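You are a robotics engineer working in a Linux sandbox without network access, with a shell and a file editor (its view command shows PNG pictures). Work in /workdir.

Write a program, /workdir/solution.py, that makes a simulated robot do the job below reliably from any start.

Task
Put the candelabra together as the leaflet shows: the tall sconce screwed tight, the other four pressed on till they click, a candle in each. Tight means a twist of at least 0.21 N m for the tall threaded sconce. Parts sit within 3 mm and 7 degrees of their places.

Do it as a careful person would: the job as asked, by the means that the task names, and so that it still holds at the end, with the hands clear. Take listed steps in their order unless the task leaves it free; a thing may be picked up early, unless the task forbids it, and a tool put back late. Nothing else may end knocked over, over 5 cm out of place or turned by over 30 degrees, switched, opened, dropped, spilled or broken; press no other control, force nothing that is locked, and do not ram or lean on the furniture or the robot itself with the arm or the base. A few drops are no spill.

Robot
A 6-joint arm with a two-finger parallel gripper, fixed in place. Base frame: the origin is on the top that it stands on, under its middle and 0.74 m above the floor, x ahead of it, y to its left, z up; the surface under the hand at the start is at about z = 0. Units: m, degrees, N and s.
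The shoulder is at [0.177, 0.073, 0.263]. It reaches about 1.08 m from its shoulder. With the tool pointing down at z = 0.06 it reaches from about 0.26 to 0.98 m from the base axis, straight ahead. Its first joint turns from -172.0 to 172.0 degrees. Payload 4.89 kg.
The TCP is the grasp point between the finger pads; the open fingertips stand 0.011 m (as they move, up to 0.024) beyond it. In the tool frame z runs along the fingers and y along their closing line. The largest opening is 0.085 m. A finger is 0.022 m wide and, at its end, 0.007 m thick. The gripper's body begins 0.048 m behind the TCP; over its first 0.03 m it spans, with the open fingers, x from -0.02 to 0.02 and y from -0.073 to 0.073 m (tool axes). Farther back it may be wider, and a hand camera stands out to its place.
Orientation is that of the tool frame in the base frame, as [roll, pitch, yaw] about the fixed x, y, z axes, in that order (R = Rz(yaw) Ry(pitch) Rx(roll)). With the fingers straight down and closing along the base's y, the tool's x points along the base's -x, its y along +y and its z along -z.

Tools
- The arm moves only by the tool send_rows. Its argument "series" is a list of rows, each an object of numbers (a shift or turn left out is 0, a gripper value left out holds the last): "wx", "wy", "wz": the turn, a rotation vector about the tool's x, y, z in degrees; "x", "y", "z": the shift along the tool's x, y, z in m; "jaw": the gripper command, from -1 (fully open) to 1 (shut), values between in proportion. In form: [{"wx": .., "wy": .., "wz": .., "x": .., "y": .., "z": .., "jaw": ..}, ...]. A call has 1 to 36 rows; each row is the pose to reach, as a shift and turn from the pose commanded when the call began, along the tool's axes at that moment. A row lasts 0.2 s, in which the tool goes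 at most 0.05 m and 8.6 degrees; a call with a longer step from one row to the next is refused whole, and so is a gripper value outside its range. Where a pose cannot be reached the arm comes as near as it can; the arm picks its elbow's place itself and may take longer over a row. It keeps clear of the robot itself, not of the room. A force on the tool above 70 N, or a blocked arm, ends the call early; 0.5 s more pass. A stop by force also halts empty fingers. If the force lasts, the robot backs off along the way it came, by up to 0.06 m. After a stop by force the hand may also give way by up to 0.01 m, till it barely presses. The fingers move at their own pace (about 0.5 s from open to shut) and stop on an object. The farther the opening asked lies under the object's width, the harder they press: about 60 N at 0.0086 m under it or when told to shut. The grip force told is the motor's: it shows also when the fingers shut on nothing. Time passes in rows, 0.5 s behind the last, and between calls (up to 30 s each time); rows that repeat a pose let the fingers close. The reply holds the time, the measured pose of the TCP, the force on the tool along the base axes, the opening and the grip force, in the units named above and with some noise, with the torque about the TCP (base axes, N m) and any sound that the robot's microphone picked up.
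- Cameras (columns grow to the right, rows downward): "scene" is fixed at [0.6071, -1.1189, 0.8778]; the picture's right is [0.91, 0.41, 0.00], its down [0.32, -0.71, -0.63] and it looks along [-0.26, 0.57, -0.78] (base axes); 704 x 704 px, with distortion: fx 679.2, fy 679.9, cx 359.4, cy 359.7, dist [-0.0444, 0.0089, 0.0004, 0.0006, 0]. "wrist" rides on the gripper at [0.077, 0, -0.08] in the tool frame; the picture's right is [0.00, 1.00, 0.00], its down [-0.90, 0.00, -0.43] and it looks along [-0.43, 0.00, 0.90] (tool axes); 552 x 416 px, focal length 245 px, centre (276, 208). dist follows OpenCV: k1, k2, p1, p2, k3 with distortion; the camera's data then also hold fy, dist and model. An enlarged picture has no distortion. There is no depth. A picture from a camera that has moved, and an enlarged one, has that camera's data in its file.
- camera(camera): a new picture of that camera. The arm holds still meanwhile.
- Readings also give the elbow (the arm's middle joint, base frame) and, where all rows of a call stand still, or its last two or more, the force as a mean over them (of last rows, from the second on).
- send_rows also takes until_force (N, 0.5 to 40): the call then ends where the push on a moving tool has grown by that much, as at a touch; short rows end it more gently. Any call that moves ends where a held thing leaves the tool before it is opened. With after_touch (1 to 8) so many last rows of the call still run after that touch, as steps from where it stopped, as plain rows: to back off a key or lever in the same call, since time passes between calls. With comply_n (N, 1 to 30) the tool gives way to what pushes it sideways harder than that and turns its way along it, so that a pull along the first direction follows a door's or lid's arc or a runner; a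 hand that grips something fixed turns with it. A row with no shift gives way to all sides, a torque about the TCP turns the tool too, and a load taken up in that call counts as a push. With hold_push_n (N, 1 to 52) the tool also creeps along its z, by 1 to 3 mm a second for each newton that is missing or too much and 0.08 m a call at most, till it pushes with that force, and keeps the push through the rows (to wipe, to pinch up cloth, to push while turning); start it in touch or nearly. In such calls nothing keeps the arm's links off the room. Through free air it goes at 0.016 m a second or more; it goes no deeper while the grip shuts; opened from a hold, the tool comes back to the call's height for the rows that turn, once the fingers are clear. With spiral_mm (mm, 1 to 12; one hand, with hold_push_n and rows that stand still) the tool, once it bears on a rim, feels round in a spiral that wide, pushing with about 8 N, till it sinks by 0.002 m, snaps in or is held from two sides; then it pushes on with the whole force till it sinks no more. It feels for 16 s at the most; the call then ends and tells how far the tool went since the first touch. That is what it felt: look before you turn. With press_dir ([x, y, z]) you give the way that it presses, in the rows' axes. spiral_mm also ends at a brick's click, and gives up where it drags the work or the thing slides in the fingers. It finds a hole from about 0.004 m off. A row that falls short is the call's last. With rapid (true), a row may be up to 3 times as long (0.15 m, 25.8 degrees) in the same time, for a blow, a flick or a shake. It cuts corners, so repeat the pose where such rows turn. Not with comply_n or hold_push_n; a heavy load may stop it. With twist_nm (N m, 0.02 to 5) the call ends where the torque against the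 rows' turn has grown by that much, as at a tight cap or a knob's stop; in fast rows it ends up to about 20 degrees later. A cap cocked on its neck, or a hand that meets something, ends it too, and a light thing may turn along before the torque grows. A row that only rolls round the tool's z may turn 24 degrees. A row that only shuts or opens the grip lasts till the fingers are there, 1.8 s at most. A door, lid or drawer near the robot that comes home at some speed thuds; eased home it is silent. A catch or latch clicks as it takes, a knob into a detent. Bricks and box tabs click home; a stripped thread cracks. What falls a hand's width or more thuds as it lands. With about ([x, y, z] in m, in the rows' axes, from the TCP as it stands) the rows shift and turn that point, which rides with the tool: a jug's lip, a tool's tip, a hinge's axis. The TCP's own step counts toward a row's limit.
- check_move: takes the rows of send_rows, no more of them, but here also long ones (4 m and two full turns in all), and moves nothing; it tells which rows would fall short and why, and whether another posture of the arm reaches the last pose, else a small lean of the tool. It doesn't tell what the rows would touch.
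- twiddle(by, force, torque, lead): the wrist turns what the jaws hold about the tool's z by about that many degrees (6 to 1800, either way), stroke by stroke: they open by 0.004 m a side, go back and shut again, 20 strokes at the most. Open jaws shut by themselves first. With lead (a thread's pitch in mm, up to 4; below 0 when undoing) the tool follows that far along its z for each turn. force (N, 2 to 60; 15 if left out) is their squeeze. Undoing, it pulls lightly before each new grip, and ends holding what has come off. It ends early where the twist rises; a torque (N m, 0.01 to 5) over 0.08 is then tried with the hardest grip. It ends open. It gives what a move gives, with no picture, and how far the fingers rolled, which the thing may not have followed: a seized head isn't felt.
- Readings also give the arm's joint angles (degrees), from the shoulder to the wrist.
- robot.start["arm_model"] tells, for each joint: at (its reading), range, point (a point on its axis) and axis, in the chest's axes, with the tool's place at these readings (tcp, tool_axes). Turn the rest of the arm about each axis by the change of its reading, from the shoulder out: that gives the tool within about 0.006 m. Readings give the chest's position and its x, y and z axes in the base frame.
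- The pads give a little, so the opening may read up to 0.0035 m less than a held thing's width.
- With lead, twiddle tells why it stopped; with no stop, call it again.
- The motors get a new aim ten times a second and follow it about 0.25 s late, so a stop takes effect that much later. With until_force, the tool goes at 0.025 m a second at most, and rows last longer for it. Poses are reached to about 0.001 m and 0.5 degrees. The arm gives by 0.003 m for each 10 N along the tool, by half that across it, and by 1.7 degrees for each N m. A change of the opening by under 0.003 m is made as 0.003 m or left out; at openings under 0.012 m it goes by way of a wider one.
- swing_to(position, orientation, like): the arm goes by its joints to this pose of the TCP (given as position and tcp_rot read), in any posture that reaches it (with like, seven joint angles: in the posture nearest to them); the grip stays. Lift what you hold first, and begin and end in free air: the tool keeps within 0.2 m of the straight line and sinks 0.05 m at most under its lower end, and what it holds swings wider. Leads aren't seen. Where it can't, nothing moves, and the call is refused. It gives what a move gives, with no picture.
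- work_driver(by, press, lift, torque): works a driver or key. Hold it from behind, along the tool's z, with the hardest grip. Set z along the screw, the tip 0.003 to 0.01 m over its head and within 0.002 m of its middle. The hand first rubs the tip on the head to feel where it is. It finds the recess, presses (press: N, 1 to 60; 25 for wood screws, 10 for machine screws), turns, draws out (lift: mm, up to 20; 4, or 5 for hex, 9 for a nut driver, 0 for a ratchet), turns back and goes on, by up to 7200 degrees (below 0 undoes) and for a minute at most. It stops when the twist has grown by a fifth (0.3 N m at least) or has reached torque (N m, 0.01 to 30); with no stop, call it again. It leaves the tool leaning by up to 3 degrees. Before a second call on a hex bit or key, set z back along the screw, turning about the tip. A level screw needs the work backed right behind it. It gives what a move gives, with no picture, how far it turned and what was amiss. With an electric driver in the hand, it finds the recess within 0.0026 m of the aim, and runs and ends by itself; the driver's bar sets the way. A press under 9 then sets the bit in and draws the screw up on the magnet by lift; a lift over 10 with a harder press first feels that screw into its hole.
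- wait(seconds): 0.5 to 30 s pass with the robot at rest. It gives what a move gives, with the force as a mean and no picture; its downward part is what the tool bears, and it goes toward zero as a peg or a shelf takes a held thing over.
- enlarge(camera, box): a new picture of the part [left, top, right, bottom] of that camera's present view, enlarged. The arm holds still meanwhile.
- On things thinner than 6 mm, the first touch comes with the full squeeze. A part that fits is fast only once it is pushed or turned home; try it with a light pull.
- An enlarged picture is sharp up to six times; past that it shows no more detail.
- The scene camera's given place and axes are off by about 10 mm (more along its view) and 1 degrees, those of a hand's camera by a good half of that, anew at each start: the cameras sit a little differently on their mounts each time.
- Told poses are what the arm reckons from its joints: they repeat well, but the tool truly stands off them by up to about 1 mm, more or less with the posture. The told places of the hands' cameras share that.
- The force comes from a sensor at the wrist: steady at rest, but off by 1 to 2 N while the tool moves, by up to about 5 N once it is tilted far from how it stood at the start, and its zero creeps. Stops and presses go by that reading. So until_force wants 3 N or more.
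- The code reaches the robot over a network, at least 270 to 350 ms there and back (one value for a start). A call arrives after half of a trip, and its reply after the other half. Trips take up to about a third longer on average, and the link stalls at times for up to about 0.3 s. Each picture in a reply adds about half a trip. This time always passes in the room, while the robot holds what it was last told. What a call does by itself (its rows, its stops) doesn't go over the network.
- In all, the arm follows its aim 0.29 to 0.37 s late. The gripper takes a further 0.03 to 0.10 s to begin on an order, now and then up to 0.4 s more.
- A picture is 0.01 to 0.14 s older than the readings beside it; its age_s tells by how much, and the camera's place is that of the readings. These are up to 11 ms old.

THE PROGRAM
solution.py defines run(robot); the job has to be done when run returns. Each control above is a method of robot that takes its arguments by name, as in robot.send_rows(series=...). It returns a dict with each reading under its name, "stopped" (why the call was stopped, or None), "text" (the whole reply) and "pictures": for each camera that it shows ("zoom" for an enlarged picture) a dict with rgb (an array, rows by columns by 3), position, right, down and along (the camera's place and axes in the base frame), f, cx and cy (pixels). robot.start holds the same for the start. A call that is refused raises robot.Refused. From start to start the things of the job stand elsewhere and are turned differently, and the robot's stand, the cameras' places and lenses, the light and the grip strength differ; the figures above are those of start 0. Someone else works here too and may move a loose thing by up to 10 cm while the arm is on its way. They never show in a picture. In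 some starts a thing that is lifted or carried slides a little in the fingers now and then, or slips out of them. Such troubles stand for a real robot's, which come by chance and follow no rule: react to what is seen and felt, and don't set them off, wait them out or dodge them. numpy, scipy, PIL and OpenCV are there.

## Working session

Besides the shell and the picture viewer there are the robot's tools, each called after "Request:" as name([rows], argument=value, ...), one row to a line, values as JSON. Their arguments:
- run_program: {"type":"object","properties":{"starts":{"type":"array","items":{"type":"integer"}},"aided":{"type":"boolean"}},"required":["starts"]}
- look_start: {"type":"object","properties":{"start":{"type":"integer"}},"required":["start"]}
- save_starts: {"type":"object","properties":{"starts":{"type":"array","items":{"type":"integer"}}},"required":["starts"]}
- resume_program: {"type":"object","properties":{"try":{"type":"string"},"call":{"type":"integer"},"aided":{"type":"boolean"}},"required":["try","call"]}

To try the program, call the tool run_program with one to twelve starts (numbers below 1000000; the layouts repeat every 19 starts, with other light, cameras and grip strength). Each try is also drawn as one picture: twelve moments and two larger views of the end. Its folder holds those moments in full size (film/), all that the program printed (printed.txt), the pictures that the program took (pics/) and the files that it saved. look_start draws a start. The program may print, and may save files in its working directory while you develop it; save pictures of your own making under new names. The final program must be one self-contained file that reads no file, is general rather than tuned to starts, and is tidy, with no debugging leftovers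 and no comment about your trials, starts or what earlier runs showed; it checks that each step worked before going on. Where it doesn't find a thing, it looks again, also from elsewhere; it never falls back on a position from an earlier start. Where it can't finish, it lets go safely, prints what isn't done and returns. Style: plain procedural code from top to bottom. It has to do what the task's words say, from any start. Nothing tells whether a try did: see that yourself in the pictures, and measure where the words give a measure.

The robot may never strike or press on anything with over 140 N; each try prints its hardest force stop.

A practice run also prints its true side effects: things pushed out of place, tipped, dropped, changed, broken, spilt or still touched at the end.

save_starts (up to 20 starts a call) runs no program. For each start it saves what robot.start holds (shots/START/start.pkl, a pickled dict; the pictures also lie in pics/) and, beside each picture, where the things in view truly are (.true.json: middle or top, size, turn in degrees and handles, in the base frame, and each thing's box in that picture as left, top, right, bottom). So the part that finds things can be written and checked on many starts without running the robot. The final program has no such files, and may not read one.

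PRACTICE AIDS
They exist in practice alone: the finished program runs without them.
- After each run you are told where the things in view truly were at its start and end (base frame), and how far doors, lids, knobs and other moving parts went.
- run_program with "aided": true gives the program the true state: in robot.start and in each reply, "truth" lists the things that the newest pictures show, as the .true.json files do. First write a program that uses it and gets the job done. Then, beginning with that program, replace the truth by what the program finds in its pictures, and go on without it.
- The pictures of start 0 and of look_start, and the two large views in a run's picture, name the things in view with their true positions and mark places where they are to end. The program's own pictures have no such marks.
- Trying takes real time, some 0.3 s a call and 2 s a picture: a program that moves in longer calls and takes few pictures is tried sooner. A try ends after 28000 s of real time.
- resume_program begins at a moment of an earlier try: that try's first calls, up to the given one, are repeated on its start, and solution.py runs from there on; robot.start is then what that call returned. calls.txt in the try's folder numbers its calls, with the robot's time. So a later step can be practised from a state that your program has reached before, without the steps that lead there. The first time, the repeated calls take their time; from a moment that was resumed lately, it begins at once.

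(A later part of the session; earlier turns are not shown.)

Request:
run_program(starts=[38,43,47,50], aided=true)

```text
start 38: the program ran to its end; ended at 1533 s after 596 calls; force stops 0; side effects: none; picture: runs/033_start38/film.png
truly, at the start (base frame, m): iron candelabra foot middle [0.365, -0.601, 0.069], turned 89.0 degrees; long cross arm middle [0.186, -0.827, 0.018], turned 105.0 degrees; short red candle middle [0.38, -0.335, 0.068], turned 90.0 degrees; short red candle middle [0.38, -0.275, 0.068], turned 90.0 degrees; short cross arm middle [0.22, -0.315, 0.018], turned 90.0 degrees; short red candle middle [0.38, -0.215, 0.068], turned 90.0 degrees; short red candle middle [0.315, -0.305, 0.068], turned 90.0 degrees; oak spacer bead middle [0.3, -0.75, 0.025], turned 90.0 degrees; short red candle middle [0.315, -0.245, 0.068], turned 90.0 degrees; drip sconce middle [0.305, -0.835, 0.026], turned 90.0 degrees; drip sconce middle [0.412, -0.857, 0.026], turned 12.0 degrees; drip sconce middle [0.38, -0.795, 0.026], turned 90.0 degrees; drip sconce middle [0.53, -0.757, 0.017], turned 161.0 degrees; tall threaded sconce middle [0.482, -0.486, 0.015], turned 151.0 degrees; candelabra leaflet middle [0.02, -0.634, 0.133], turned 91.0 degrees; blue felt board middle [0.295, -0.55, 0.018], turned 90.0 degrees
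truly, at the end (base frame, m): iron candelabra foot middle [0.32, -0.561, 0.069], turned 60.0 degrees; long cross arm middle [0.32, -0.561, 0.073], turned -30.0 degrees; short red candle middle [0.226, -0.506, 0.142], turned 74.0 degrees; short red candle middle [0.359, -0.496, 0.184], turned 73.0 degrees; short cross arm middle [0.321, -0.561, 0.115], turned 60.0 degrees; short red candle middle [0.321, -0.561, 0.193], turned 71.0 degrees; short red candle middle [0.415, -0.617, 0.142], turned 89.0 degrees; oak spacer bead middle [0.321, -0.561, 0.091], turned 93.0 degrees; short red candle middle [0.282, -0.627, 0.184], turned 74.0 degrees; drip sconce middle [0.415, -0.617, 0.092], turned -119.0 degrees; drip sconce middle [0.226, -0.505, 0.092], turned 86.0 degrees; drip sconce middle [0.282, -0.627, 0.134], turned 88.0 degrees; drip sconce middle [0.359, -0.496, 0.134], turned 155.0 degrees; tall threaded sconce middle [0.32, -0.561, 0.138], turned 10.0 degrees; blue felt board middle [0.295, -0.55, 0.018], turned 90.0 degrees; candelabra leaflet middle [0.02, -0.634, 0.133], turned 91.0 degrees
Trying again: the short arm slipped out of the fingers.
Trying again: the drip sconce slipped out of the fingers.
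Trying again: the drip sconce slipped out of the fingers.
Trying again: the drip sconce slipped out of the fingers.
The candelabra is put together.
time 1533 calls 596 cpu 85

start 43: the program ran to its end; ended at 945 s after 365 calls; force stops 0; side effects: none; picture: runs/033_start43/film.png
truly, at the start (base frame, m): iron candelabra foot middle [0.248, -0.582, 0.069], turned -18.0 degrees; long cross arm middle [0.087, -0.78, 0.018], turned 106.0 degrees; short red candle middle [0.28, -0.335, 0.068], turned 90.0 degrees; short red candle middle [0.28, -0.275, 0.068], turned 90.0 degrees; short cross arm middle [0.12, -0.315, 0.018], turned 90.0 degrees; short red candle middle [0.28, -0.215, 0.068], turned 90.0 degrees; short red candle middle [0.215, -0.305, 0.068], turned 90.0 degrees; oak spacer bead middle [0.2, -0.75, 0.025], turned 90.0 degrees; short red candle middle [0.215, -0.245, 0.068], turned 90.0 degrees; drip sconce middle [0.204, -0.858, 0.026], turned 161.0 degrees; drip sconce middle [0.369, -0.875, 0.017], turned 1.0 degrees; drip sconce middle [0.278, -0.811, 0.026], turned 90.0 degrees; drip sconce middle [0.289, -0.731, 0.026], turned 117.0 degrees; tall threaded sconce middle [0.34, -0.388, 0.018], turned -2.0 degrees; candelabra leaflet middle [-0.085, -0.483, 0.133], turned 92.0 degrees; blue felt board middle [0.195, -0.55, 0.018], turned 90.0 degrees
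truly, at the end (base frame, m): iron candelabra foot middle [0.239, -0.54, 0.069], turned 15.0 degrees; long cross arm middle [0.239, -0.54, 0.074], turned -165.0 degrees; short red candle middle [0.28, -0.335, 0.068], turned 90.0 degrees; short red candle middle [0.28, -0.275, 0.068], turned 90.0 degrees; short cross arm middle [0.239, -0.54, 0.116], turned 105.0 degrees; short red candle middle [0.28, -0.215, 0.068], turned 90.0 degrees; short red candle middle [0.215, -0.305, 0.068], turned 90.0 degrees; oak spacer bead middle [0.239, -0.539, 0.091], turned 95.0 degrees; short red candle middle [0.215, -0.245, 0.068], turned 90.0 degrees; drip sconce middle [0.204, -0.858, 0.026], turned 161.0 degrees; drip sconce middle [0.369, -0.875, 0.017], turned 1.0 degrees; drip sconce middle [0.278, -0.811, 0.026], turned 90.0 degrees; drip sconce middle [0.289, -0.731, 0.026], turned 117.0 degrees; tall threaded sconce middle [0.462, -0.277, 0.021], turned -104.0 degrees
Trying again: the tall sconce is not where it was.
Trying again: the tall sconce is not where it was.
Trying again: the tall sconce is not where it was.
Trying again: the tall sconce is not where it was.
Trying again: the tall sconce is not where it was.
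Trying again: the tall sconce is not where it was.
Trying again: the tall sconce is not where it was.
Trying again: the tall sconce is not where it was.
Giving up: too many mishaps.
Not fitted: tall sconce, drip sconce, drip sconce, drip sconce, drip sconce, candle, candle, candle, candle, candle.
time 945 calls 365 cpu 83

start 47: the program ran to its end; ended at 1259 s after 472 calls; force stops 0; side effects: none; picture: runs/033_start47/film.png
truly, at the start (base frame, m): iron candelabra foot middle [0.393, -0.571, 0.069], turned -115.0 degrees; long cross arm middle [0.215, -0.77, 0.018], turned 90.0 degrees; short red candle middle [0.38, -0.335, 0.068], turned 90.0 degrees; short red candle middle [0.38, -0.275, 0.068], turned 90.0 degrees; short cross arm middle [0.22, -0.315, 0.018], turned 90.0 degrees; short red candle middle [0.38, -0.215, 0.068], turned 90.0 degrees; short red candle middle [0.315, -0.305, 0.068], turned 90.0 degrees; oak spacer bead middle [0.327, -0.729, 0.025], turned 11.0 degrees; short red candle middle [0.315, -0.245, 0.068], turned 90.0 degrees; drip sconce middle [0.305, -0.835, 0.026], turned 90.0 degrees; drip sconce middle [0.435, -0.865, 0.017], turned 141.0 degrees; drip sconce middle [0.38, -0.795, 0.026], turned 90.0 degrees; drip sconce middle [0.451, -0.748, 0.017], turned 119.0 degrees; tall threaded sconce middle [0.237, -0.182, 0.024], turned 42.0 degrees
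truly, at the end (base frame, m): iron candelabra foot middle [0.5, -0.5, 0.06], turned -105.0 degrees; long cross arm middle [0.5, -0.5, 0.064], turned 75.0 degrees; short red candle middle [0.529, -0.394, 0.133], turned 104.0 degrees; short red candle middle [0.471, -0.605, 0.133], turned 90.0 degrees; short cross arm middle [0.5, -0.5, 0.106], turned 165.0 degrees; short red candle middle [0.574, -0.52, 0.175], turned 89.0 degrees; short red candle middle [0.427, -0.48, 0.175], turned 90.0 degrees; oak spacer bead middle [0.5, -0.499, 0.082], turned 27.0 degrees; short red candle middle [0.499, -0.5, 0.184], turned 96.0 degrees; drip sconce middle [0.529, -0.394, 0.083], turned 121.0 degrees; drip sconce middle [0.471, -0.606, 0.083], turned 152.0 degrees; drip sconce middle [0.427, -0.48, 0.125], turned 95.0 degrees; drip sconce middle [0.573, -0.52, 0.125], turned 140.0 degrees; tall threaded sconce middle [0.5, -0.5, 0.129], turned -130.0 degrees; blue felt board middle [0.295, -0.55, 0.018], turned 90.0 degrees
The candelabra is put together.
time 1258 calls 472 cpu 76

start 50: the program ran to its end; ended at 704 s after 258 calls; force stops 0; side effects: none; picture: runs/033_start50/film.png
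truly, at the start (base frame, m): iron candelabra foot middle [0.32, -0.55, 0.069], turned 90.0 degrees; long cross arm middle [0.177, -0.805, 0.018], turned 89.0 degrees; short red candle middle [0.38, -0.335, 0.068], turned 90.0 degrees; short red candle middle [0.38, -0.275, 0.068], turned 90.0 degrees; short cross arm middle [0.166, -0.279, 0.017], turned -7.0 degrees; short red candle middle [0.38, -0.215, 0.068], turned 90.0 degrees; short red candle middle [0.315, -0.305, 0.068], turned 90.0 degrees; oak spacer bead middle [0.33, -0.746, 0.025], turned -155.0 degrees; short red candle middle [0.315, -0.245, 0.068], turned 90.0 degrees; drip sconce middle [0.329, -0.871, 0.026], turned 88.0 degrees; drip sconce middle [0.496, -0.891, 0.017], turned -78.0 degrees; drip sconce middle [0.412, -0.784, 0.026], turned 61.0 degrees; drip sconce middle [0.4, -0.667, 0.026], turned 7.0 degrees; tall threaded sconce middle [0.353, -0.408, 0.024], turned 96.0 degrees; blue felt board middle [0.295, -0.55, 0.018], turned 90.0 degrees
truly, at the end (base frame, m): iron candelabra foot middle [0.32, -0.55, 0.069], turned 90.0 degrees; long cross arm middle [0.16, -0.806, 0.013], turned 90.0 degrees; short red candle middle [0.38, -0.335, 0.068], turned 90.0 degrees; short red candle middle [0.38, -0.275, 0.068], turned 90.0 degrees; short cross arm middle [0.166, -0.279, 0.017], turned -7.0 degrees; short red candle middle [0.38, -0.215, 0.068], turned 90.0 degrees; short red candle middle [0.315, -0.305, 0.068], turned 90.0 degrees; oak spacer bead middle [0.33, -0.746, 0.025], turned -155.0 degrees; short red candle middle [0.315, -0.245, 0.068], turned 90.0 degrees; drip sconce middle [0.329, -0.871, 0.026], turned 88.0 degrees; drip sconce middle [0.496, -0.891, 0.017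], turned -78.0 degrees; drip sconce middle [0.412, -0.784, 0.026], turned 61.0 degrees; drip sconce middle [0.4, -0.667, 0.026], turned 7.0 degrees; tall threaded sconce middle [0.356, -0.407, 0.023], turned 30.0 degrees; candelabra leaflet middle [0.025, -0.581, 0.133], turned 90.0 degrees
Trying again: the fingers did not close on the long arm as they should.
Trying again: the long arm cannot be gripped where it lies.
Trying again: the long arm cannot be gripped where it lies.
Trying again: the long arm cannot be gripped where it lies.
Trying again: the long arm cannot be gripped where it lies.
Trying again: the long arm cannot be gripped where it lies.
Trying again: the long arm cannot be gripped where it lies.
Trying again: the long arm cannot be gripped where it lies.
Giving up: too many mishaps.
Not fitted: long arm, bead, short arm, tall sconce, drip sconce, drip sconce, drip sconce, drip sconce, candle, candle, candle, candle, candle.
time 704 calls 258 cpu 104
```

```bash
cd /workdir; wc -l src/*.py; cat tmp/mk.sh; cat tmp/mc1.txt | tail -60; ps aux | grep p6 | head
```

```text
  213 src/a_geometry.py
  308 src/b_arm.py
   70 src/c_vision.py
   98 src/d_measure.py
  145 src/e_find.py
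  218 src/f_survey.py
  168 src/g_plan.py
  337 src/h_steps.py
  150 src/z_dev.py
 1707 total
cd /workdir; cat src/[a-z]_*.py > tmp/lib.py; cp tmp/lib.py solution.py
if [ -n "$1" ]; then python3 -c "
import sys; print('RESUME =', repr(open(sys.argv[1],'rb').read()))" $1 >> solution.py; fi
0 long arm 0 ok 1s [] foot [-36. 111.] board [-124.   -1.]
0 bead 0 ok 1s [] foot [ -8. 106.] board [-106.   21.]
0 short arm 0 ok 1s [] foot [174. -99.] board [163.  76.]
0 tall sconce 0 ok 1s [] foot [-106. -165.] board [  80. -199.]
0 drip sconce 115 ok 3s ['drip>47'] foot [-126.  132.] board [-187.  -69.]
0 drip sconce 115 ok 4s ['drip>47'] foot [-100.  -83.] board [  12. -153.]
0 drip sconce 115 ok 1s ['drip>47'] foot [-291.  112.] board [-253. -221.]
0 drip sconce 0 ok 0s [] foot [-122.   32.] board [ -99. -115.]
0 candle 90 FAIL no grip 1181s ['cand>0', 'cand>0', 'cand>0', 'cand>0'] foot [ 116. -219.] board [238. -34.]
0 candle 90 ok 2s ['cand>0'] foot [ 130. -172.] board [204.   2.]
0 candle 90 ok 0s [] foot [  91. -219.] board [225. -55.]
0 candle 90 ok 1s [] foot [  77. -236.] board [233. -76.]
0 candle 90 FAIL no grip 35s [] foot [  12. -139.] board [117. -84.]
1 long arm 0 ok 0s [] foot [-415.  148.] board [-313.   46.]
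1 bead 0 ok 0s [] foot [-218.   81.] board [-140.  -70.]
1 short arm 0 ok 1s ['shor>0'] foot [122. 273.] board [239.  27.]
1 tall sconce 0 ok 1s [] foot [-154.   69.] board [-81. -98.]
1 drip sconce 0 ok 0s [] foot [-72. 155.] board [ 20. -37.]
1 drip sconce 180 ok 6s ['drip>115', 'drip>47', 'drip>0'] foot [-201.   32.] board [-136. -122.]
1 drip sconce 180 ok 6s ['drip>115', 'drip>47', 'drip>0'] foot [-99. -39.] board [ -56. -217.]
1 drip sconce 115 ok 4s ['drip>47', 'drip>0'] foot [-139.  -45.] board [ -96. -213.]
1 candle 90 FAIL no grip 140s [] foot [-77.  81.] board [  -4. -107.]
1 candle 90 ok 22s ['cand>0', 'cand>0'] foot [129. 209.] board [229. -36.]
1 candle 90 ok 1s ['lift30'] foot [107. -13.] board [ 150. -245.]
1 candle 90 ok 2s ['cand>0'] foot [250.  28.] board [ 298. -243.]
1 candle 90 ok 2s ['cand>0'] foot [ 61. 168.] board [153. -59.]
2 long arm 0 ok 1s ['long>0'] foot [-144. -110.] board [-150.   -5.]
2 bead 0 ok 0s [] foot [-108. -139.] board [-145.  -51.]
2 short arm 0 ok 0s [] foot [ 20. 145.] board [147.  59.]
2 tall sconce 180 ok 4s ['tall>90', 'tall>0'] foot [ 125. -160.] board [   5. -231.]
2 drip sconce 180 ok 5s ['drip>115', 'drip>47'] foot [-167. -132.] board [-182.   -5.]
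2 drip sconce 180 ok 8s ['drip>115', 'drip>47'] foot [-159. -138.] board [-181.  -15.]
2 drip sconce 115 ok 5s ['drip>47'] foot [  56. -122.] board [ -17. -155.]
2 drip sconce 47 ok 1s ['drip>0'] foot [-147. -229.] board [-236.  -88.]
2 candle 90 FAIL no grip 27s [] foot [-96.  65.] board [ 8. 84.]
2 candle 90 ok 2s ['cand>0'] foot [ 73. 137.] board [178.  16.]
2 candle 90 ok 2s ['cand>0'] foot [   2. -156.] board [ -79. -141.]
2 candle 90 FAIL no grip 449s ['cand>0'] foot [133. 177.] board [249.   1.]
agent     6978  0.0  0.0   4320  2608 ?        S    08:32   0:00 grep p6
```

```bash
cd /workdir; cat src/a_*.py src/b_*.py
```

```text
"""Put the candelabra together: foot, long arm, bead, short arm, tall sconce, drip sconces, candles.

Parts are found by colour and measured by fitting their shapes to the edges in the wrist camera's
pictures. Every move is checked against a model of what stands on the table. Poses are 4 x 4
matrices in the base frame; a part's z runs up its axis from the middle of its underside.
"""
from functools import cache

import cv2
import numpy as np
from scipy.spatial.transform import Rotation

MM = 0.001
UP = np.array([0.0, 0.0, 1.0])


class Record:
    """A plain bundle of named values."""

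    def __init__(self, **values):
        self.__dict__.update(values)


# ---------------------------------------------------------------- poses

def pose(position=(0, 0, 0), rotvec=(0, 0, 0)):
    """A pose, or a stack of poses, from positions and rotation vectors in radians."""
    position, rotvec = np.broadcast_arrays(np.array(position, float), np.array(rotvec, float))
    T = np.zeros(position.shape[:-1] + (4, 4))
    T[..., :3, :3] = Rotation.from_rotvec(rotvec.copy()).as_matrix()
    T[..., :3, 3] = position
    T[..., 3, 3] = 1
    return T


def shift(x=0.0, y=0.0, z=0.0):
    return pose(np.stack(np.broadcast_arrays(x, y, z), -1))


def turn(axis, degrees):
    return pose(rotvec=np.multiply.outer(np.radians(degrees), np.eye(3)['xyz'.index(axis)]))


def inverse(T):
    return np.linalg.inv(T)


def apply(T, points):
    return np.atleast_2d(points) @ np.swapaxes(T[..., :3, :3], -1, -2) + T[..., None, :3, 3]


def rotvec_of(T):
    return Rotation.from_matrix(T[..., :3, :3]).as_rotvec()


def norm(vectors):
    return np.linalg.norm(vectors, axis=-1)


def dot(a, b):
    return np.sum(a * b, -1)


def angle_between(a, b):
    return np.degrees(np.arctan2(norm(np.cross(a, b)), dot(a, b)))


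def tilt_of(T):
    return angle_between(T[..., :3, 2], UP)


def levelled(T):
    """The pose turned about its own z until its y is level."""
    return T @ turn('z', np.degrees(np.arctan2(-T[2, 1], -T[2, 0])))


def squared(T, frame, keep):
    """The pose set upright in a frame, with its heading and with its offsets along the axes to keep."""
    offset = inverse(frame) @ T
    return frame @ pose(offset[:3, 3] * keep, rotvec_of(offset) * UP)


def grid(*ranges):
    """Every combination of the given values, as one flat array per range."""
    return [values.ravel() for values in np.meshgrid(*ranges, indexing='ij')]


# ---------------------------------------------------------------- shapes (sizes in mm)

def lathe(profile, x=0.0, sides=32):
    """Rings of a turned body; the profile (radius, height) runs up its outside."""
    a = np.arange(sides) * 2 * np.pi / sides
    grow = 2 / (1 + np.cos(np.pi / sides))
    return MM * np.array([np.c_[x + grow * r * np.cos(a), grow * r * np.sin(a), np.full(sides, z)]
                          for r, z in profile])


def prism(profile, x=0.0, y=0.0):
    """Rings of a square-cornered body; the profile is (half length, half width, height)."""
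    return MM * np.array([[[x + a, y + b, z], [x - a, y + b, z], [x - a, y - b, z], [x + a, y - b, z]]
                          for a, b, z in profile])


def cuboid(a, b, low, high, x=0.0, y=0.0):
    return prism([(0, 0, low), (a, b, low), (a, b, high), (0, 0, high)], x, y)


def make_mesh(*bodies):
    """Faces of the bodies, and their edges with the two faces that meet there."""
    quads, ends, faces, flat = [], [], [], []
    for rings in bodies:
        after = np.roll(rings, -1, 1)
        q = np.stack([rings[:-1], after[:-1], after[1:], rings[1:]], 2)
        ids = sum(map(len, quads)) + np.arange(q.shape[0] * q.shape[1]).reshape(q.shape[:2])
        quads.append(q.reshape(-1, 4, 3))
        flat.append(np.full(ids.size, 0.99 if rings.shape[1] == 4 else 0.5))
        for axis, corner in ((0, 1), (1, 3)):
            ends.append(q[:, :, [0, corner]].reshape(-1, 2, 3))
            faces.append(np.c_[ids.ravel(), np.roll(ids, 1, axis).ravel()])
    quads, ends, faces, flat = map(np.concatenate, (quads, ends, faces, flat))
    normals = np.cross(quads[:, 2] - quads[:, 0], quads[:, 3] - quads[:, 1])
    normals /= norm(normals)[:, None] + 1e-15
    real = norm(ends[:, 0] - ends[:, 1]) > 1e-6
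    ends, faces = ends[real], faces[real]
    corners = quads[:, 0]
    middle = (corners.min(0) + corners.max(0)) / 2
    return Record(bodies=bodies, quads=quads, normals=normals, ends=ends, faces=faces, corners=corners, middle=middle,
                  radius=norm(corners - middle).max(), round=bodies[0].shape[1] > 4,
                  bands=[rings[k:k + 2].reshape(-1, 3) for rings in bodies for k in range(len(rings) - 1)],
                  sharp=dot(normals[faces[:, 0]], normals[faces[:, 1]]) < flat[faces[:, 0]])


def rod(radius, low, high, x=0.0, y=0.0):
    """A solid for collision checks: middle, half sizes and the rounding of its upright edges."""
    return MM * np.array([x, y, (low + high) / 2, radius, radius, (high - low) / 2, radius])


def box(a, b, low, high, x=0.0, y=0.0):
    return MM * np.array([x, y, (low + high) / 2, a, b, (high - low) / 2, 0])


def solid_distance(solid, points):
    q = np.abs(points - solid[:3]) - solid[3:6]
    x, y = q[..., 0] + solid[6], q[..., 1] + solid[6]
    side = np.hypot(np.maximum(x, 0), np.maximum(y, 0)) + np.minimum(np.maximum(x, y), 0) - solid[6]
    return np.hypot(np.maximum(side, 0), np.maximum(q[..., 2], 0)) + np.minimum(np.maximum(side, q[..., 2]), 0)


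def solid_points(solid, spacing):
    """Points spread over the surface of a solid."""
    points = np.column_stack(grid(*[np.linspace(-1, 1, int(np.ceil(2 * h / spacing)) + 1) for h in solid[3:6]]))
    points = points[np.abs(points).max(1) == 1]
    if solid[6]:
        points[:, :2] *= (np.abs(points[:, :2]).max(1) / (norm(points[:, :2]) + 1e-9))[:, None]
    return solid[:3] + points * solid[3:6]


def cross_arm(name, half, pin, depth):
    bar = prism([(6.35, 6.35, 0), (half, 12, 0), (half, 12, 10), (6.35, 6.35, 10), (6.35, 6.35, 0)])
    pins = [lathe([(0, 10), (2.8, 10), (2.8, 17), (0, 17)], x, 12) for x in (pin, -pin)]
    return Record(name=name, colour='iron', holds=[(24, 0, 10, 0), (24, 2.5, 12.5, 10), (24, 2.5, 12.5, -10)],
                  symmetry=180, rests=(0,), depth=depth, slack=3, pin=pin, mesh=make_mesh(bar, *pins),
                  solids=[box(half, 12, 0, 10), rod(3, 10, 17, pin), rod(3, 10, 17, -pin)])


POST = Record(mesh=make_mesh(prism([(0, 0, 56), (6, 6, 56), (6, 6, 104), (3.5, 3.5, 108), (0, 0, 108)])))

# For each part: its holds (a width, the heights between which the pads bear, and the roll of the closing
# line; the first hold is for fitting it), the step of the turns about its axis that leave it the same,
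# the tilts at which it rests on a flat top, how deep it goes onto its seat, and how far above the seat
# it may come to bear when it is rightly on.
FOOT = Record(
    name='foot', colour='iron', holds=[(12, 60, 100, 0)], symmetry=90, rests=(0,),
    mesh=make_mesh(lathe([(0, 0), (75, 0), (75, 7.6), (45, 11), (22.5, 16.5), (11.3, 27.5), (16.9, 41.7),
                          (11.6, 49.6), (18, 52.7), (18, 56), (0, 56)], sides=48), *POST.mesh.bodies,
                   lathe([(0, 108), (4, 108), (4, 119), (3, 120), (0, 120)], sides=16)),
    solids=[rod(75, 0, 10), rod(45, 10, 17), rod(19, 17, 56), box(6, 6, 56, 120)])
LONG_ARM = cross_arm('long arm', 122, 110, 64)
SHORT_ARM = cross_arm('short arm', 88, 76, 22)
BEAD = Record(
    name='bead', colour='oak', holds=[(38, 6, 26, 0), (32, 4, 28, 90), (32, 4, 28, -90)], symmetry=15,
    rests=(0, 90), depth=54, slack=3,
    mesh=make_mesh(lathe([(9.9, 0), (13.9, 0), (18.7, 8), (19.4, 16), (18.7, 24), (13.9, 32), (9.9, 32), (9.9, 0)])),
    solids=[rod(19.4, 0, 32)])
TALL_SCONCE = Record(
    name='tall sconce', colour='brass', holds=[(28.8, 14, 42, 0), (42, 9, 33, 90), (42, 9, 33, -90)], symmetry=15,
    rests=(0, 90, 180), depth=12, slack=10,
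    mesh=make_mesh(lathe([(0, 12), (5, 12), (5, 0), (12, 0), (12, 4), (14.5, 8.3), (14.5, 42), (11.9, 42),
                          (11.9, 18.5), (0, 18.5)])),
    solids=[rod(14.5, 0, 42)])
DRIP_SCONCE = Record(
    name='drip sconce', colour='brass', holds=[(27.5, 13.5, 33, 0), (46, 3, 22, 0)], symmetry=15,
    rests=(0, 47, 115, 180), depth=7, slack=5,
    mesh=make_mesh(lathe([(0, 0), (11, 0), (11, 6.7), (23.1, 12), (23.1, 13), (13.7, 11), (13.7, 33), (12, 33),
                          (12, 10), (0, 10)])),
    solids=[rod(11, 0, 7), rod(17, 7, 10), rod(23, 10, 13), rod(13.7, 13, 33)])
CANDLE = Record(
    name='candle', colour='wax', holds=[(20.8, 66, 95, 0)], symmetry=15, rests=(0, 90), depth=21, slack=10,
    mesh=make_mesh(lathe([(0, 0), (9.4, 0), (10.5, 3.6), (10.5, 97.5), (8.1, 105.5), (1.2, 110), (0, 110)])),
    solids=[rod(10.5, 0, 110)])
PARTS = (FOOT, LONG_ARM, SHORT_ARM, CANDLE, DRIP_SCONCE, TALL_SCONCE, BEAD)

# The felt board with its candle rack (at its +x end) and pegs, the leaflet, and the robot's own stand.
BOARD = Record(
    name='board', colour='felt', rests=(0,), mesh=make_mesh(cuboid(400, 125, 0, 9), cuboid(85, 55, 9, 35, 275, -52.5)),
    solids=[box(400, 125, 0, 9), box(86, 56, 9, 35, 275, -52.5)]
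    + [rod(3, 9, 16, x, y) for x, y in ((-285, -10), (-165, -85), (-245, -85), (-325, -85))],
    holes=MM * np.array([(215, -85, 13), (275, -85, 13), (335, -85, 13), (245, -20, 13), (305, -20, 13)]))
LEAFLET = Record(name='leaflet', lean=28, mesh=make_mesh(cuboid(210, 0.5, 0, 310)), solids=[box(215, 52, 0, 313, 0, 48)])
STAND = Record(
    name='stand', mesh=make_mesh(cuboid(150, 160, 68, 102, 5, -59), lathe([(0, 102), (80, 102), (80, 330), (0, 330)], 60)),
    solids=[box(150, 160, 66, 103, 5, -59), rod(85, 103, 330, 60), rod(115, 190, 350, 60),
            rod(52, 103, 1200, -92, -175), rod(220, 870, 1200, -92, -175)])


# ---------------------------------------------------------------- the arm and the hand

SHOULDER = np.array([0.06, 0.0, 0.263])
UPPER_ARM, FOREARM, ARM_OFFSET, WRIST_LINK, HAND_LENGTH = 0.425, 0.3922, 0.1333, 0.1, 0.242
JOINT_LOW = np.radians([-166, -90, 3, -60, 22, -170])
JOINT_HIGH = np.radians([166, 108, 157, 265, 158, 170])
SPARE_LOW, SPARE_HIGH = np.radians([[2, 2, 12, 2, 2, 3], [2, 2, 2, 2, 2, 3]])
JOINT_WEIGHTS = np.array([1, 1, 1, 0.6, 0.6, 0.3])
LINK_RADII = np.r_[np.full(6, 0.062), np.linspace(0.06, 0.047, 10), np.full(11, 0.058), np.full(4, 0.047)]
OPEN = 0.085
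CAMERA = shift(0.077, 0, -0.0795) @ turn('y', -25.48) @ turn('z', 90)


def joints_for(T):
    """The six joint angles for tool poses, elbow up; not a number where a pose is out of reach."""
    along, across = T[..., :3, 2], T[..., :3, 0]
    wrist = T[..., :3, 3] - HAND_LENGTH * along - SHOULDER
    with np.errstate(invalid='ignore', divide='ignore'):
        pan = np.arctan2(wrist[..., 1], wrist[..., 0]) - np.arcsin(ARM_OFFSET / norm(wrist[..., :2]))
        ahead = np.stack([np.cos(pan), np.sin(pan), 0 * pan], -1)
        side = np.cross(UP, ahead)
        link = np.cross(side, along)
        link /= norm(link)[..., None]
        end = wrist + WRIST_LINK * link
        x, z = dot(end, ahead), end[..., 2]
        elbow = np.arccos((x * x + z * z - UPPER_ARM ** 2 - FOREARM ** 2) / (2 * UPPER_ARM * FOREARM))
        lift = np.arctan2(x, z) - np.arctan2(FOREARM * np.sin(elbow), UPPER_ARM + FOREARM * np.cos(elbow))
        pitch = lift + elbow - np.arctan2(link[..., 2], -dot(link, ahead))
        roll = np.arctan2(dot(np.cross(link, across), along), dot(link, across))
        return np.stack([pan, lift, elbow, pitch, np.arccos(dot(side, along)), roll], -1)


def in_reach(q, spare=1.0):
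    return ((q > JOINT_LOW + spare * SPARE_LOW) & (q < JOINT_HIGH - spare * SPARE_HIGH)).all(-1)


def arm_frames(q):
    """Frames at the shoulder, the elbow, the two wrist joints and the TCP."""
    q = np.degrees(np.moveaxis(q, -1, 0))
    shoulder = pose(SHOULDER) @ turn('z', q[0]) @ turn('y', q[1])
    elbow = shoulder @ shift(z=UPPER_ARM) @ turn('y', q[2])
    first = elbow @ shift(z=FOREARM) @ turn('y', -q[3])
    second = first @ shift(WRIST_LINK, ARM_OFFSET) @ turn('x', 90 - q[4])
    return shoulder, elbow, first, second, second @ turn('z', -q[5]) @ turn('y', 180) @ shift(z=HAND_LENGTH)


def link_points(q):
    """Points along the middles of the upper arm, the forearm and the wrist."""
    shoulder, elbow, first, second, _ = arm_frames(q)
    return np.concatenate([
        apply(shoulder, np.linspace([0, 0.138, 0.2], [0, 0.138, UPPER_ARM], 6)),
        apply(elbow, np.linspace([0, 0, 0], [0, 0, FOREARM], 10)),
        apply(first, np.linspace([0, -0.02, 0], [0, ARM_OFFSET, 0], 6)),
        apply(second, np.linspace([-WRIST_LINK - 0.02, 0, 0], [0, 0, 0], 5)),
        apply(second, np.linspace([0, 0, 0.02], [0, 0, -0.07], 4))], -2)


def fingertip(width):
    """How far the fingertips stand beyond the TCP."""
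    return MM * np.interp(width / MM, [12, 25, 40, 60, 85], [25.1, 25.0, 23.6, 19.8, 11.5])


def finger_solids(width):
    y, tip = width / MM / 2, fingertip(width) / MM
    return [solid for s in (1, -1) for solid in (box(11, 3.7, tip - 37.5, tip, 0, s * (y + 3.7)),
                                                 box(11, 3.3, tip - 45, tip - 7, 0, s * (y + 10.7)),
                                                 box(19, 15, tip - 62, tip - 37, 0, s * (y + 15)))]


BODY_SOLIDS = [box(20, 72, -95, -48), rod(42, -170, -82), box(16, 17, -122, -83, -40), box(16, 17, -116, -80, 81)]
BODY_POINTS = np.concatenate([solid_points(solid, 16 * MM) for solid in BODY_SOLIDS])


def hand_points(width):
    """Points on the hand in the tool frame, and the gap that each should keep beyond the least."""
    fingers = np.concatenate([solid_points(solid, spacing * MM)
                              for solid, spacing in zip(finger_solids(width), (6, 8, 12) * 2)])
    points = np.concatenate([fingers, BODY_POINTS])
    return points, np.interp(fingertip(width) - points[:, 2], [0.03, 0.07], [0, 0.005])


def distance_to(things, points, cap=0.06):
    """Distance from points to the table and the given things, up to a cap."""
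    gap = np.minimum(points[..., 2], cap)
    flat, least = points.reshape(-1, 3), gap.reshape(-1)
    for thing in things:
        local = (flat - thing.T[:3, 3]) @ thing.T[:3, :3]
        solids = np.array(thing.kind.solids)
        low, high = (solids[:, :3] - solids[:, 3:6]).min(0) - cap, (solids[:, :3] + solids[:, 3:6]).max(0) + cap
        near = np.flatnonzero(((local > low) & (local < high)).all(1))
        for solid in solids if len(near) else ():
            least[near] = np.minimum(least[near], solid_distance(solid, local[near]))
    return gap


def load_points(kind):
    return np.concatenate([solid_points(solid, 14 * MM) for solid in kind.solids])


def clearance(things, poses, width, load=None):
    """For each tool pose the least gap from hand, arm and load (points in the tool frame) to the things."""
    q = joints_for(poses)
    good = in_reach(q, 0)
    gap = np.full(len(poses), -1.0)
    if good.any():
        points, extra = hand_points(width)
        if load is not None:
            points, extra = np.concatenate([points, load]), np.r_[extra, np.zeros(len(load))]
        links = link_points(q[good])
        to_own_arm = norm(apply(poses[good], BODY_POINTS[::5])[:, :, None] - links[:, None, :16]).min((1, 2))
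        gap[good] = np.min([(distance_to(things, apply(poses[good], points)) - extra).min(1),
                            (distance_to(things, links, 0.12) - LINK_RADII).min(1), np.sign(to_own_arm - 0.062)], 0)
    return gap


# ---------------------------------------------------------------- the model of what is where

def add_thing(job, kind, T):
    job.things.append(Record(kind=kind, T=T, parent=None))
    return job.things[-1]


def middle_of(thing):
    return apply(thing.T, thing.kind.mesh.middle)[0]


def things_of(job, kind):
    return [thing for thing in job.things if thing.kind is kind]


def obstacles(job, *besides):
    return [thing for thing in job.things if thing not in (job.held, *besides)]


def loose_parts(job):
    return [thing for thing in obstacles(job, job.foot) if thing.kind in PARTS and not thing.parent]


def forget(job, thing):
    """Drop a thing from the model and note where to look for it."""
    job.things.remove(thing)
    job.lost_at.append(middle_of(thing) * [1, 1, 0])


def set_pose(job, thing, T):
    """Give a thing a new pose; what sits on it goes along."""
    for child in job.things:
        if child.parent is thing:
            set_pose(job, child, T @ inverse(thing.T) @ child.T)
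    thing.T = T


# ---------------------------------------------------------------- moving

def tool_pose(job):
    return pose(job.reading['position'], Rotation.from_euler('xyz', job.reading['tcp_rot'], degrees=True).as_rotvec())


def held_points(job):
    return apply(job.grasp, load_points(job.held.kind)) if job.held else None


def take_reading(job, reading):
    """Keep the newest reading, and notice when a held part has left the fingers.

    The arm stands within half a step of its resolution from the commanded pose, which is reckoned
    along and held that near to the reading.
    """
    job.reading = reading
    tool = tool_pose(job)
    aim = tool if reading['stopped'] else job.aim
    job.aim = (pose(np.clip((aim - tool)[:3, 3], -0.6 * MM, 0.6 * MM)) @ tool
               @ pose(rotvec=np.clip(rotvec_of(inverse(tool) @ aim), -0.005, 0.005)))
    job.clicked |= any(sound in str(reading.get('heard')) for sound in ('snap', 'click'))
    if job.held:
        job.held.T = tool @ job.grasp
        if reading['width'] < 4 * MM:
            lost, job.held = job.held, None
            if lost is not job.foot:
                forget(job, lost)
            raise RuntimeError(f'the {lost.kind.name} slipped out of the fingers')
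        if abs(reading['width'] - job.held_width) > 5 * MM:
            job.held_width = reading['width']
            raise RuntimeError(f'the {job.held.kind.name} shifted in the fingers')
    return reading


def send(job, poses, **options):
    """Send tool poses as the rows of one call."""
    steps = inverse(job.aim) @ poses
    rows = [dict(zip(('x', 'y', 'z', 'wx', 'wy', 'wz'), values))
            for values in np.c_[steps[:, :3, 3], np.degrees(rotvec_of(steps))].round(6).tolist()]
    job.aim = poses[-1]
    return take_reading(job, job.robot.send_rows(series=rows, **options))


def bear_down(job, rows, **options):
    """Let the tool creep straight down, as the options say, for so many still rows."""
    return send(job, np.array([job.aim] * rows), press_dir=(-job.aim[2, :3]).tolist(), **options)


def set_fingers(job, width):
    take_reading(job, job.robot.send_rows(series=[{'jaw': float(np.clip(1 - 2 * width / OPEN, -1, 1))}]))


def straight_leg(start, end, count=200):
    share = np.linspace(0, 1, count)[:, None]
    return pose(share * (end - start)[:3, 3]) @ start @ pose(rotvec=share * rotvec_of(inverse(start) @ end))


def joint_leg(start, end, count=500):
    return arm_frames(np.linspace(joints_for(start), joints_for(end), count))[-1]


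def leg_rows(leg, step):
    """How many rows of at most this step (and a matching turn) it takes to reach each pose of a leg."""
    moves = inverse(leg[:-1]) @ leg[1:]
    return np.r_[0, np.cumsum(np.maximum(norm(moves[:, :3, 3]) / step, np.degrees(norm(rotvec_of(moves))) / 7))]


def follow(job, leg, step=0.04):
    """Go along a leg, starting and stopping softly; tell whether the arm reached its end."""
    rows = leg_rows(leg, step)
    calls = int(np.ceil(rows[-1] / 24 + 1e-9))
    for call in range(calls):
        count = int(np.ceil(rows[-1] / calls)) + 2
        pace = np.minimum(np.minimum(np.arange(count), np.arange(count)[::-1]) + 1, 3)
        at = (call + np.cumsum(pace) / pace.sum()) * rows[-1] / calls
        poses = leg[np.minimum(np.searchsorted(rows, at - 1e-9), len(leg) - 1)]
        if send(job, poses)['stopped']:
            raise RuntimeError(f"a move was stopped ({job.reading['stopped']})")
        if norm((tool_pose(job) - poses[-1])[:3, 3]) > 0.012:
            return False
    return True


def settle_at(job, goal):
    """Go straight to a pose nearby and correct until the tool stands there."""
    for _ in range(3):
        if leg_rows(np.array([job.aim, goal]), 0.02)[-1] > 0.015 and not follow(job, straight_leg(job.aim, goal), 0.02):
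            raise RuntimeError('a pose is out of reach')


def feel_to(job, goal, force):
    """Go slowly and straight towards a pose; tell whether a touch ended the move."""
    count = int(np.clip(np.ceil(leg_rows(np.array([job.aim, goal]), 4.5 * MM)[-1]), 1, 36))
    return bool(send(job, straight_leg(job.aim, goal, count + 1)[1:], until_force=force)['stopped'])


def drawn_in(T):
    """The pose, brought towards the shoulder as far as it takes to be in reach."""
    inward = np.r_[(SHOULDER - T[:3, 3])[:2], 0]
    options = pose(np.outer(np.arange(0, 0.3, 0.02), inward / norm(inward))) @ T
    return options[np.argmax(in_reach(joints_for(options), 0.5))]


def leg_is_clear(things, leg, width, load, straight):
    """A straight leg may stay as tight as its ends are; any other must soon leave them for free air."""
    rows = leg_rows(leg, 0.012)
    at = np.linspace(0, rows[-1], int(rows[-1]) + 2)
    poses = leg[np.searchsorted(rows, at - 1e-9)]
    gap = clearance(things, poses, width, load)
    if straight:
        need = min(gap[0], 0.012)
    else:
        need = np.minimum(np.minimum(gap[0] + 3 * MM * at, gap[-1] + 3 * MM * at[::-1]), 0.02)
    return (gap > np.maximum(need - 1 * MM, -0.1)).all() and np.abs(np.diff(joints_for(poses), axis=0)).max() < 1


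def effort(job, q, weight):
    """A cost for postures: for being far from the present one, and for being near one that led to a mishap."""
    cost = weight * np.abs(q - joints_for(tool_pose(job))) @ JOINT_WEIGHTS
    for shunned in job.shunned:
        cost += 3 * np.fmax(0, 1 - np.abs(q - joints_for(shunned)) @ JOINT_WEIGHTS / 0.7)
    return cost


def find_route(job, start, goal, width, load):
    """Legs from start to goal: straight out, across by the joints as low as is clear, straight in."""
    things = obstacles(job)
    low = min(start[2, 3], goal[2, 3])
    detours = [[(0, 0, max(height - T[2, 3], 0), 0) for T in (start, goal)] for height in low + np.arange(0, 0.4, 0.04)]
    detours += list(job.dice.uniform([-0.12, -0.12, 0, 0], [0.12, 0.12, 0.25, 1], (60, 2, 4)))
    for detour in detours:
        first, last = (drawn_in(pose(way[:3]) @ T @ pose(rotvec=way[3] * np.cross(T[2, :3], UP)))
                       for way, T in zip(detour, (start, goal)))
        if not in_reach(joints_for(np.array([first, last])), 0).all():
            continue
        legs = [straight_leg(start, first), joint_leg(first, last), straight_leg(goal, last)]
        if all(leg_is_clear(things, legs[k], width, load, k != 1) for k in (0, 2, 1)):
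            return [leg for leg in (legs[0], legs[1], legs[2][::-1]) if leg_rows(leg, 0.04)[-1] > 0.01]
    return None


def travel(job, goal):
    """Take the tool to a pose by a clear route; tell whether it got there."""
    job.goal = goal
    legs = find_route(job, job.aim, goal, job.reading['width'], held_points(job))
    step = 0.02 if job.held and job.held.kind is FOOT else 0.04
    return legs is not None and all(follow(job, leg, step) for leg in legs)


def go_to(job, goal):
    if not travel(job, goal) and not travel(job, goal):
        raise RuntimeError('there is no clear route')
    settle_at(job, goal)
```

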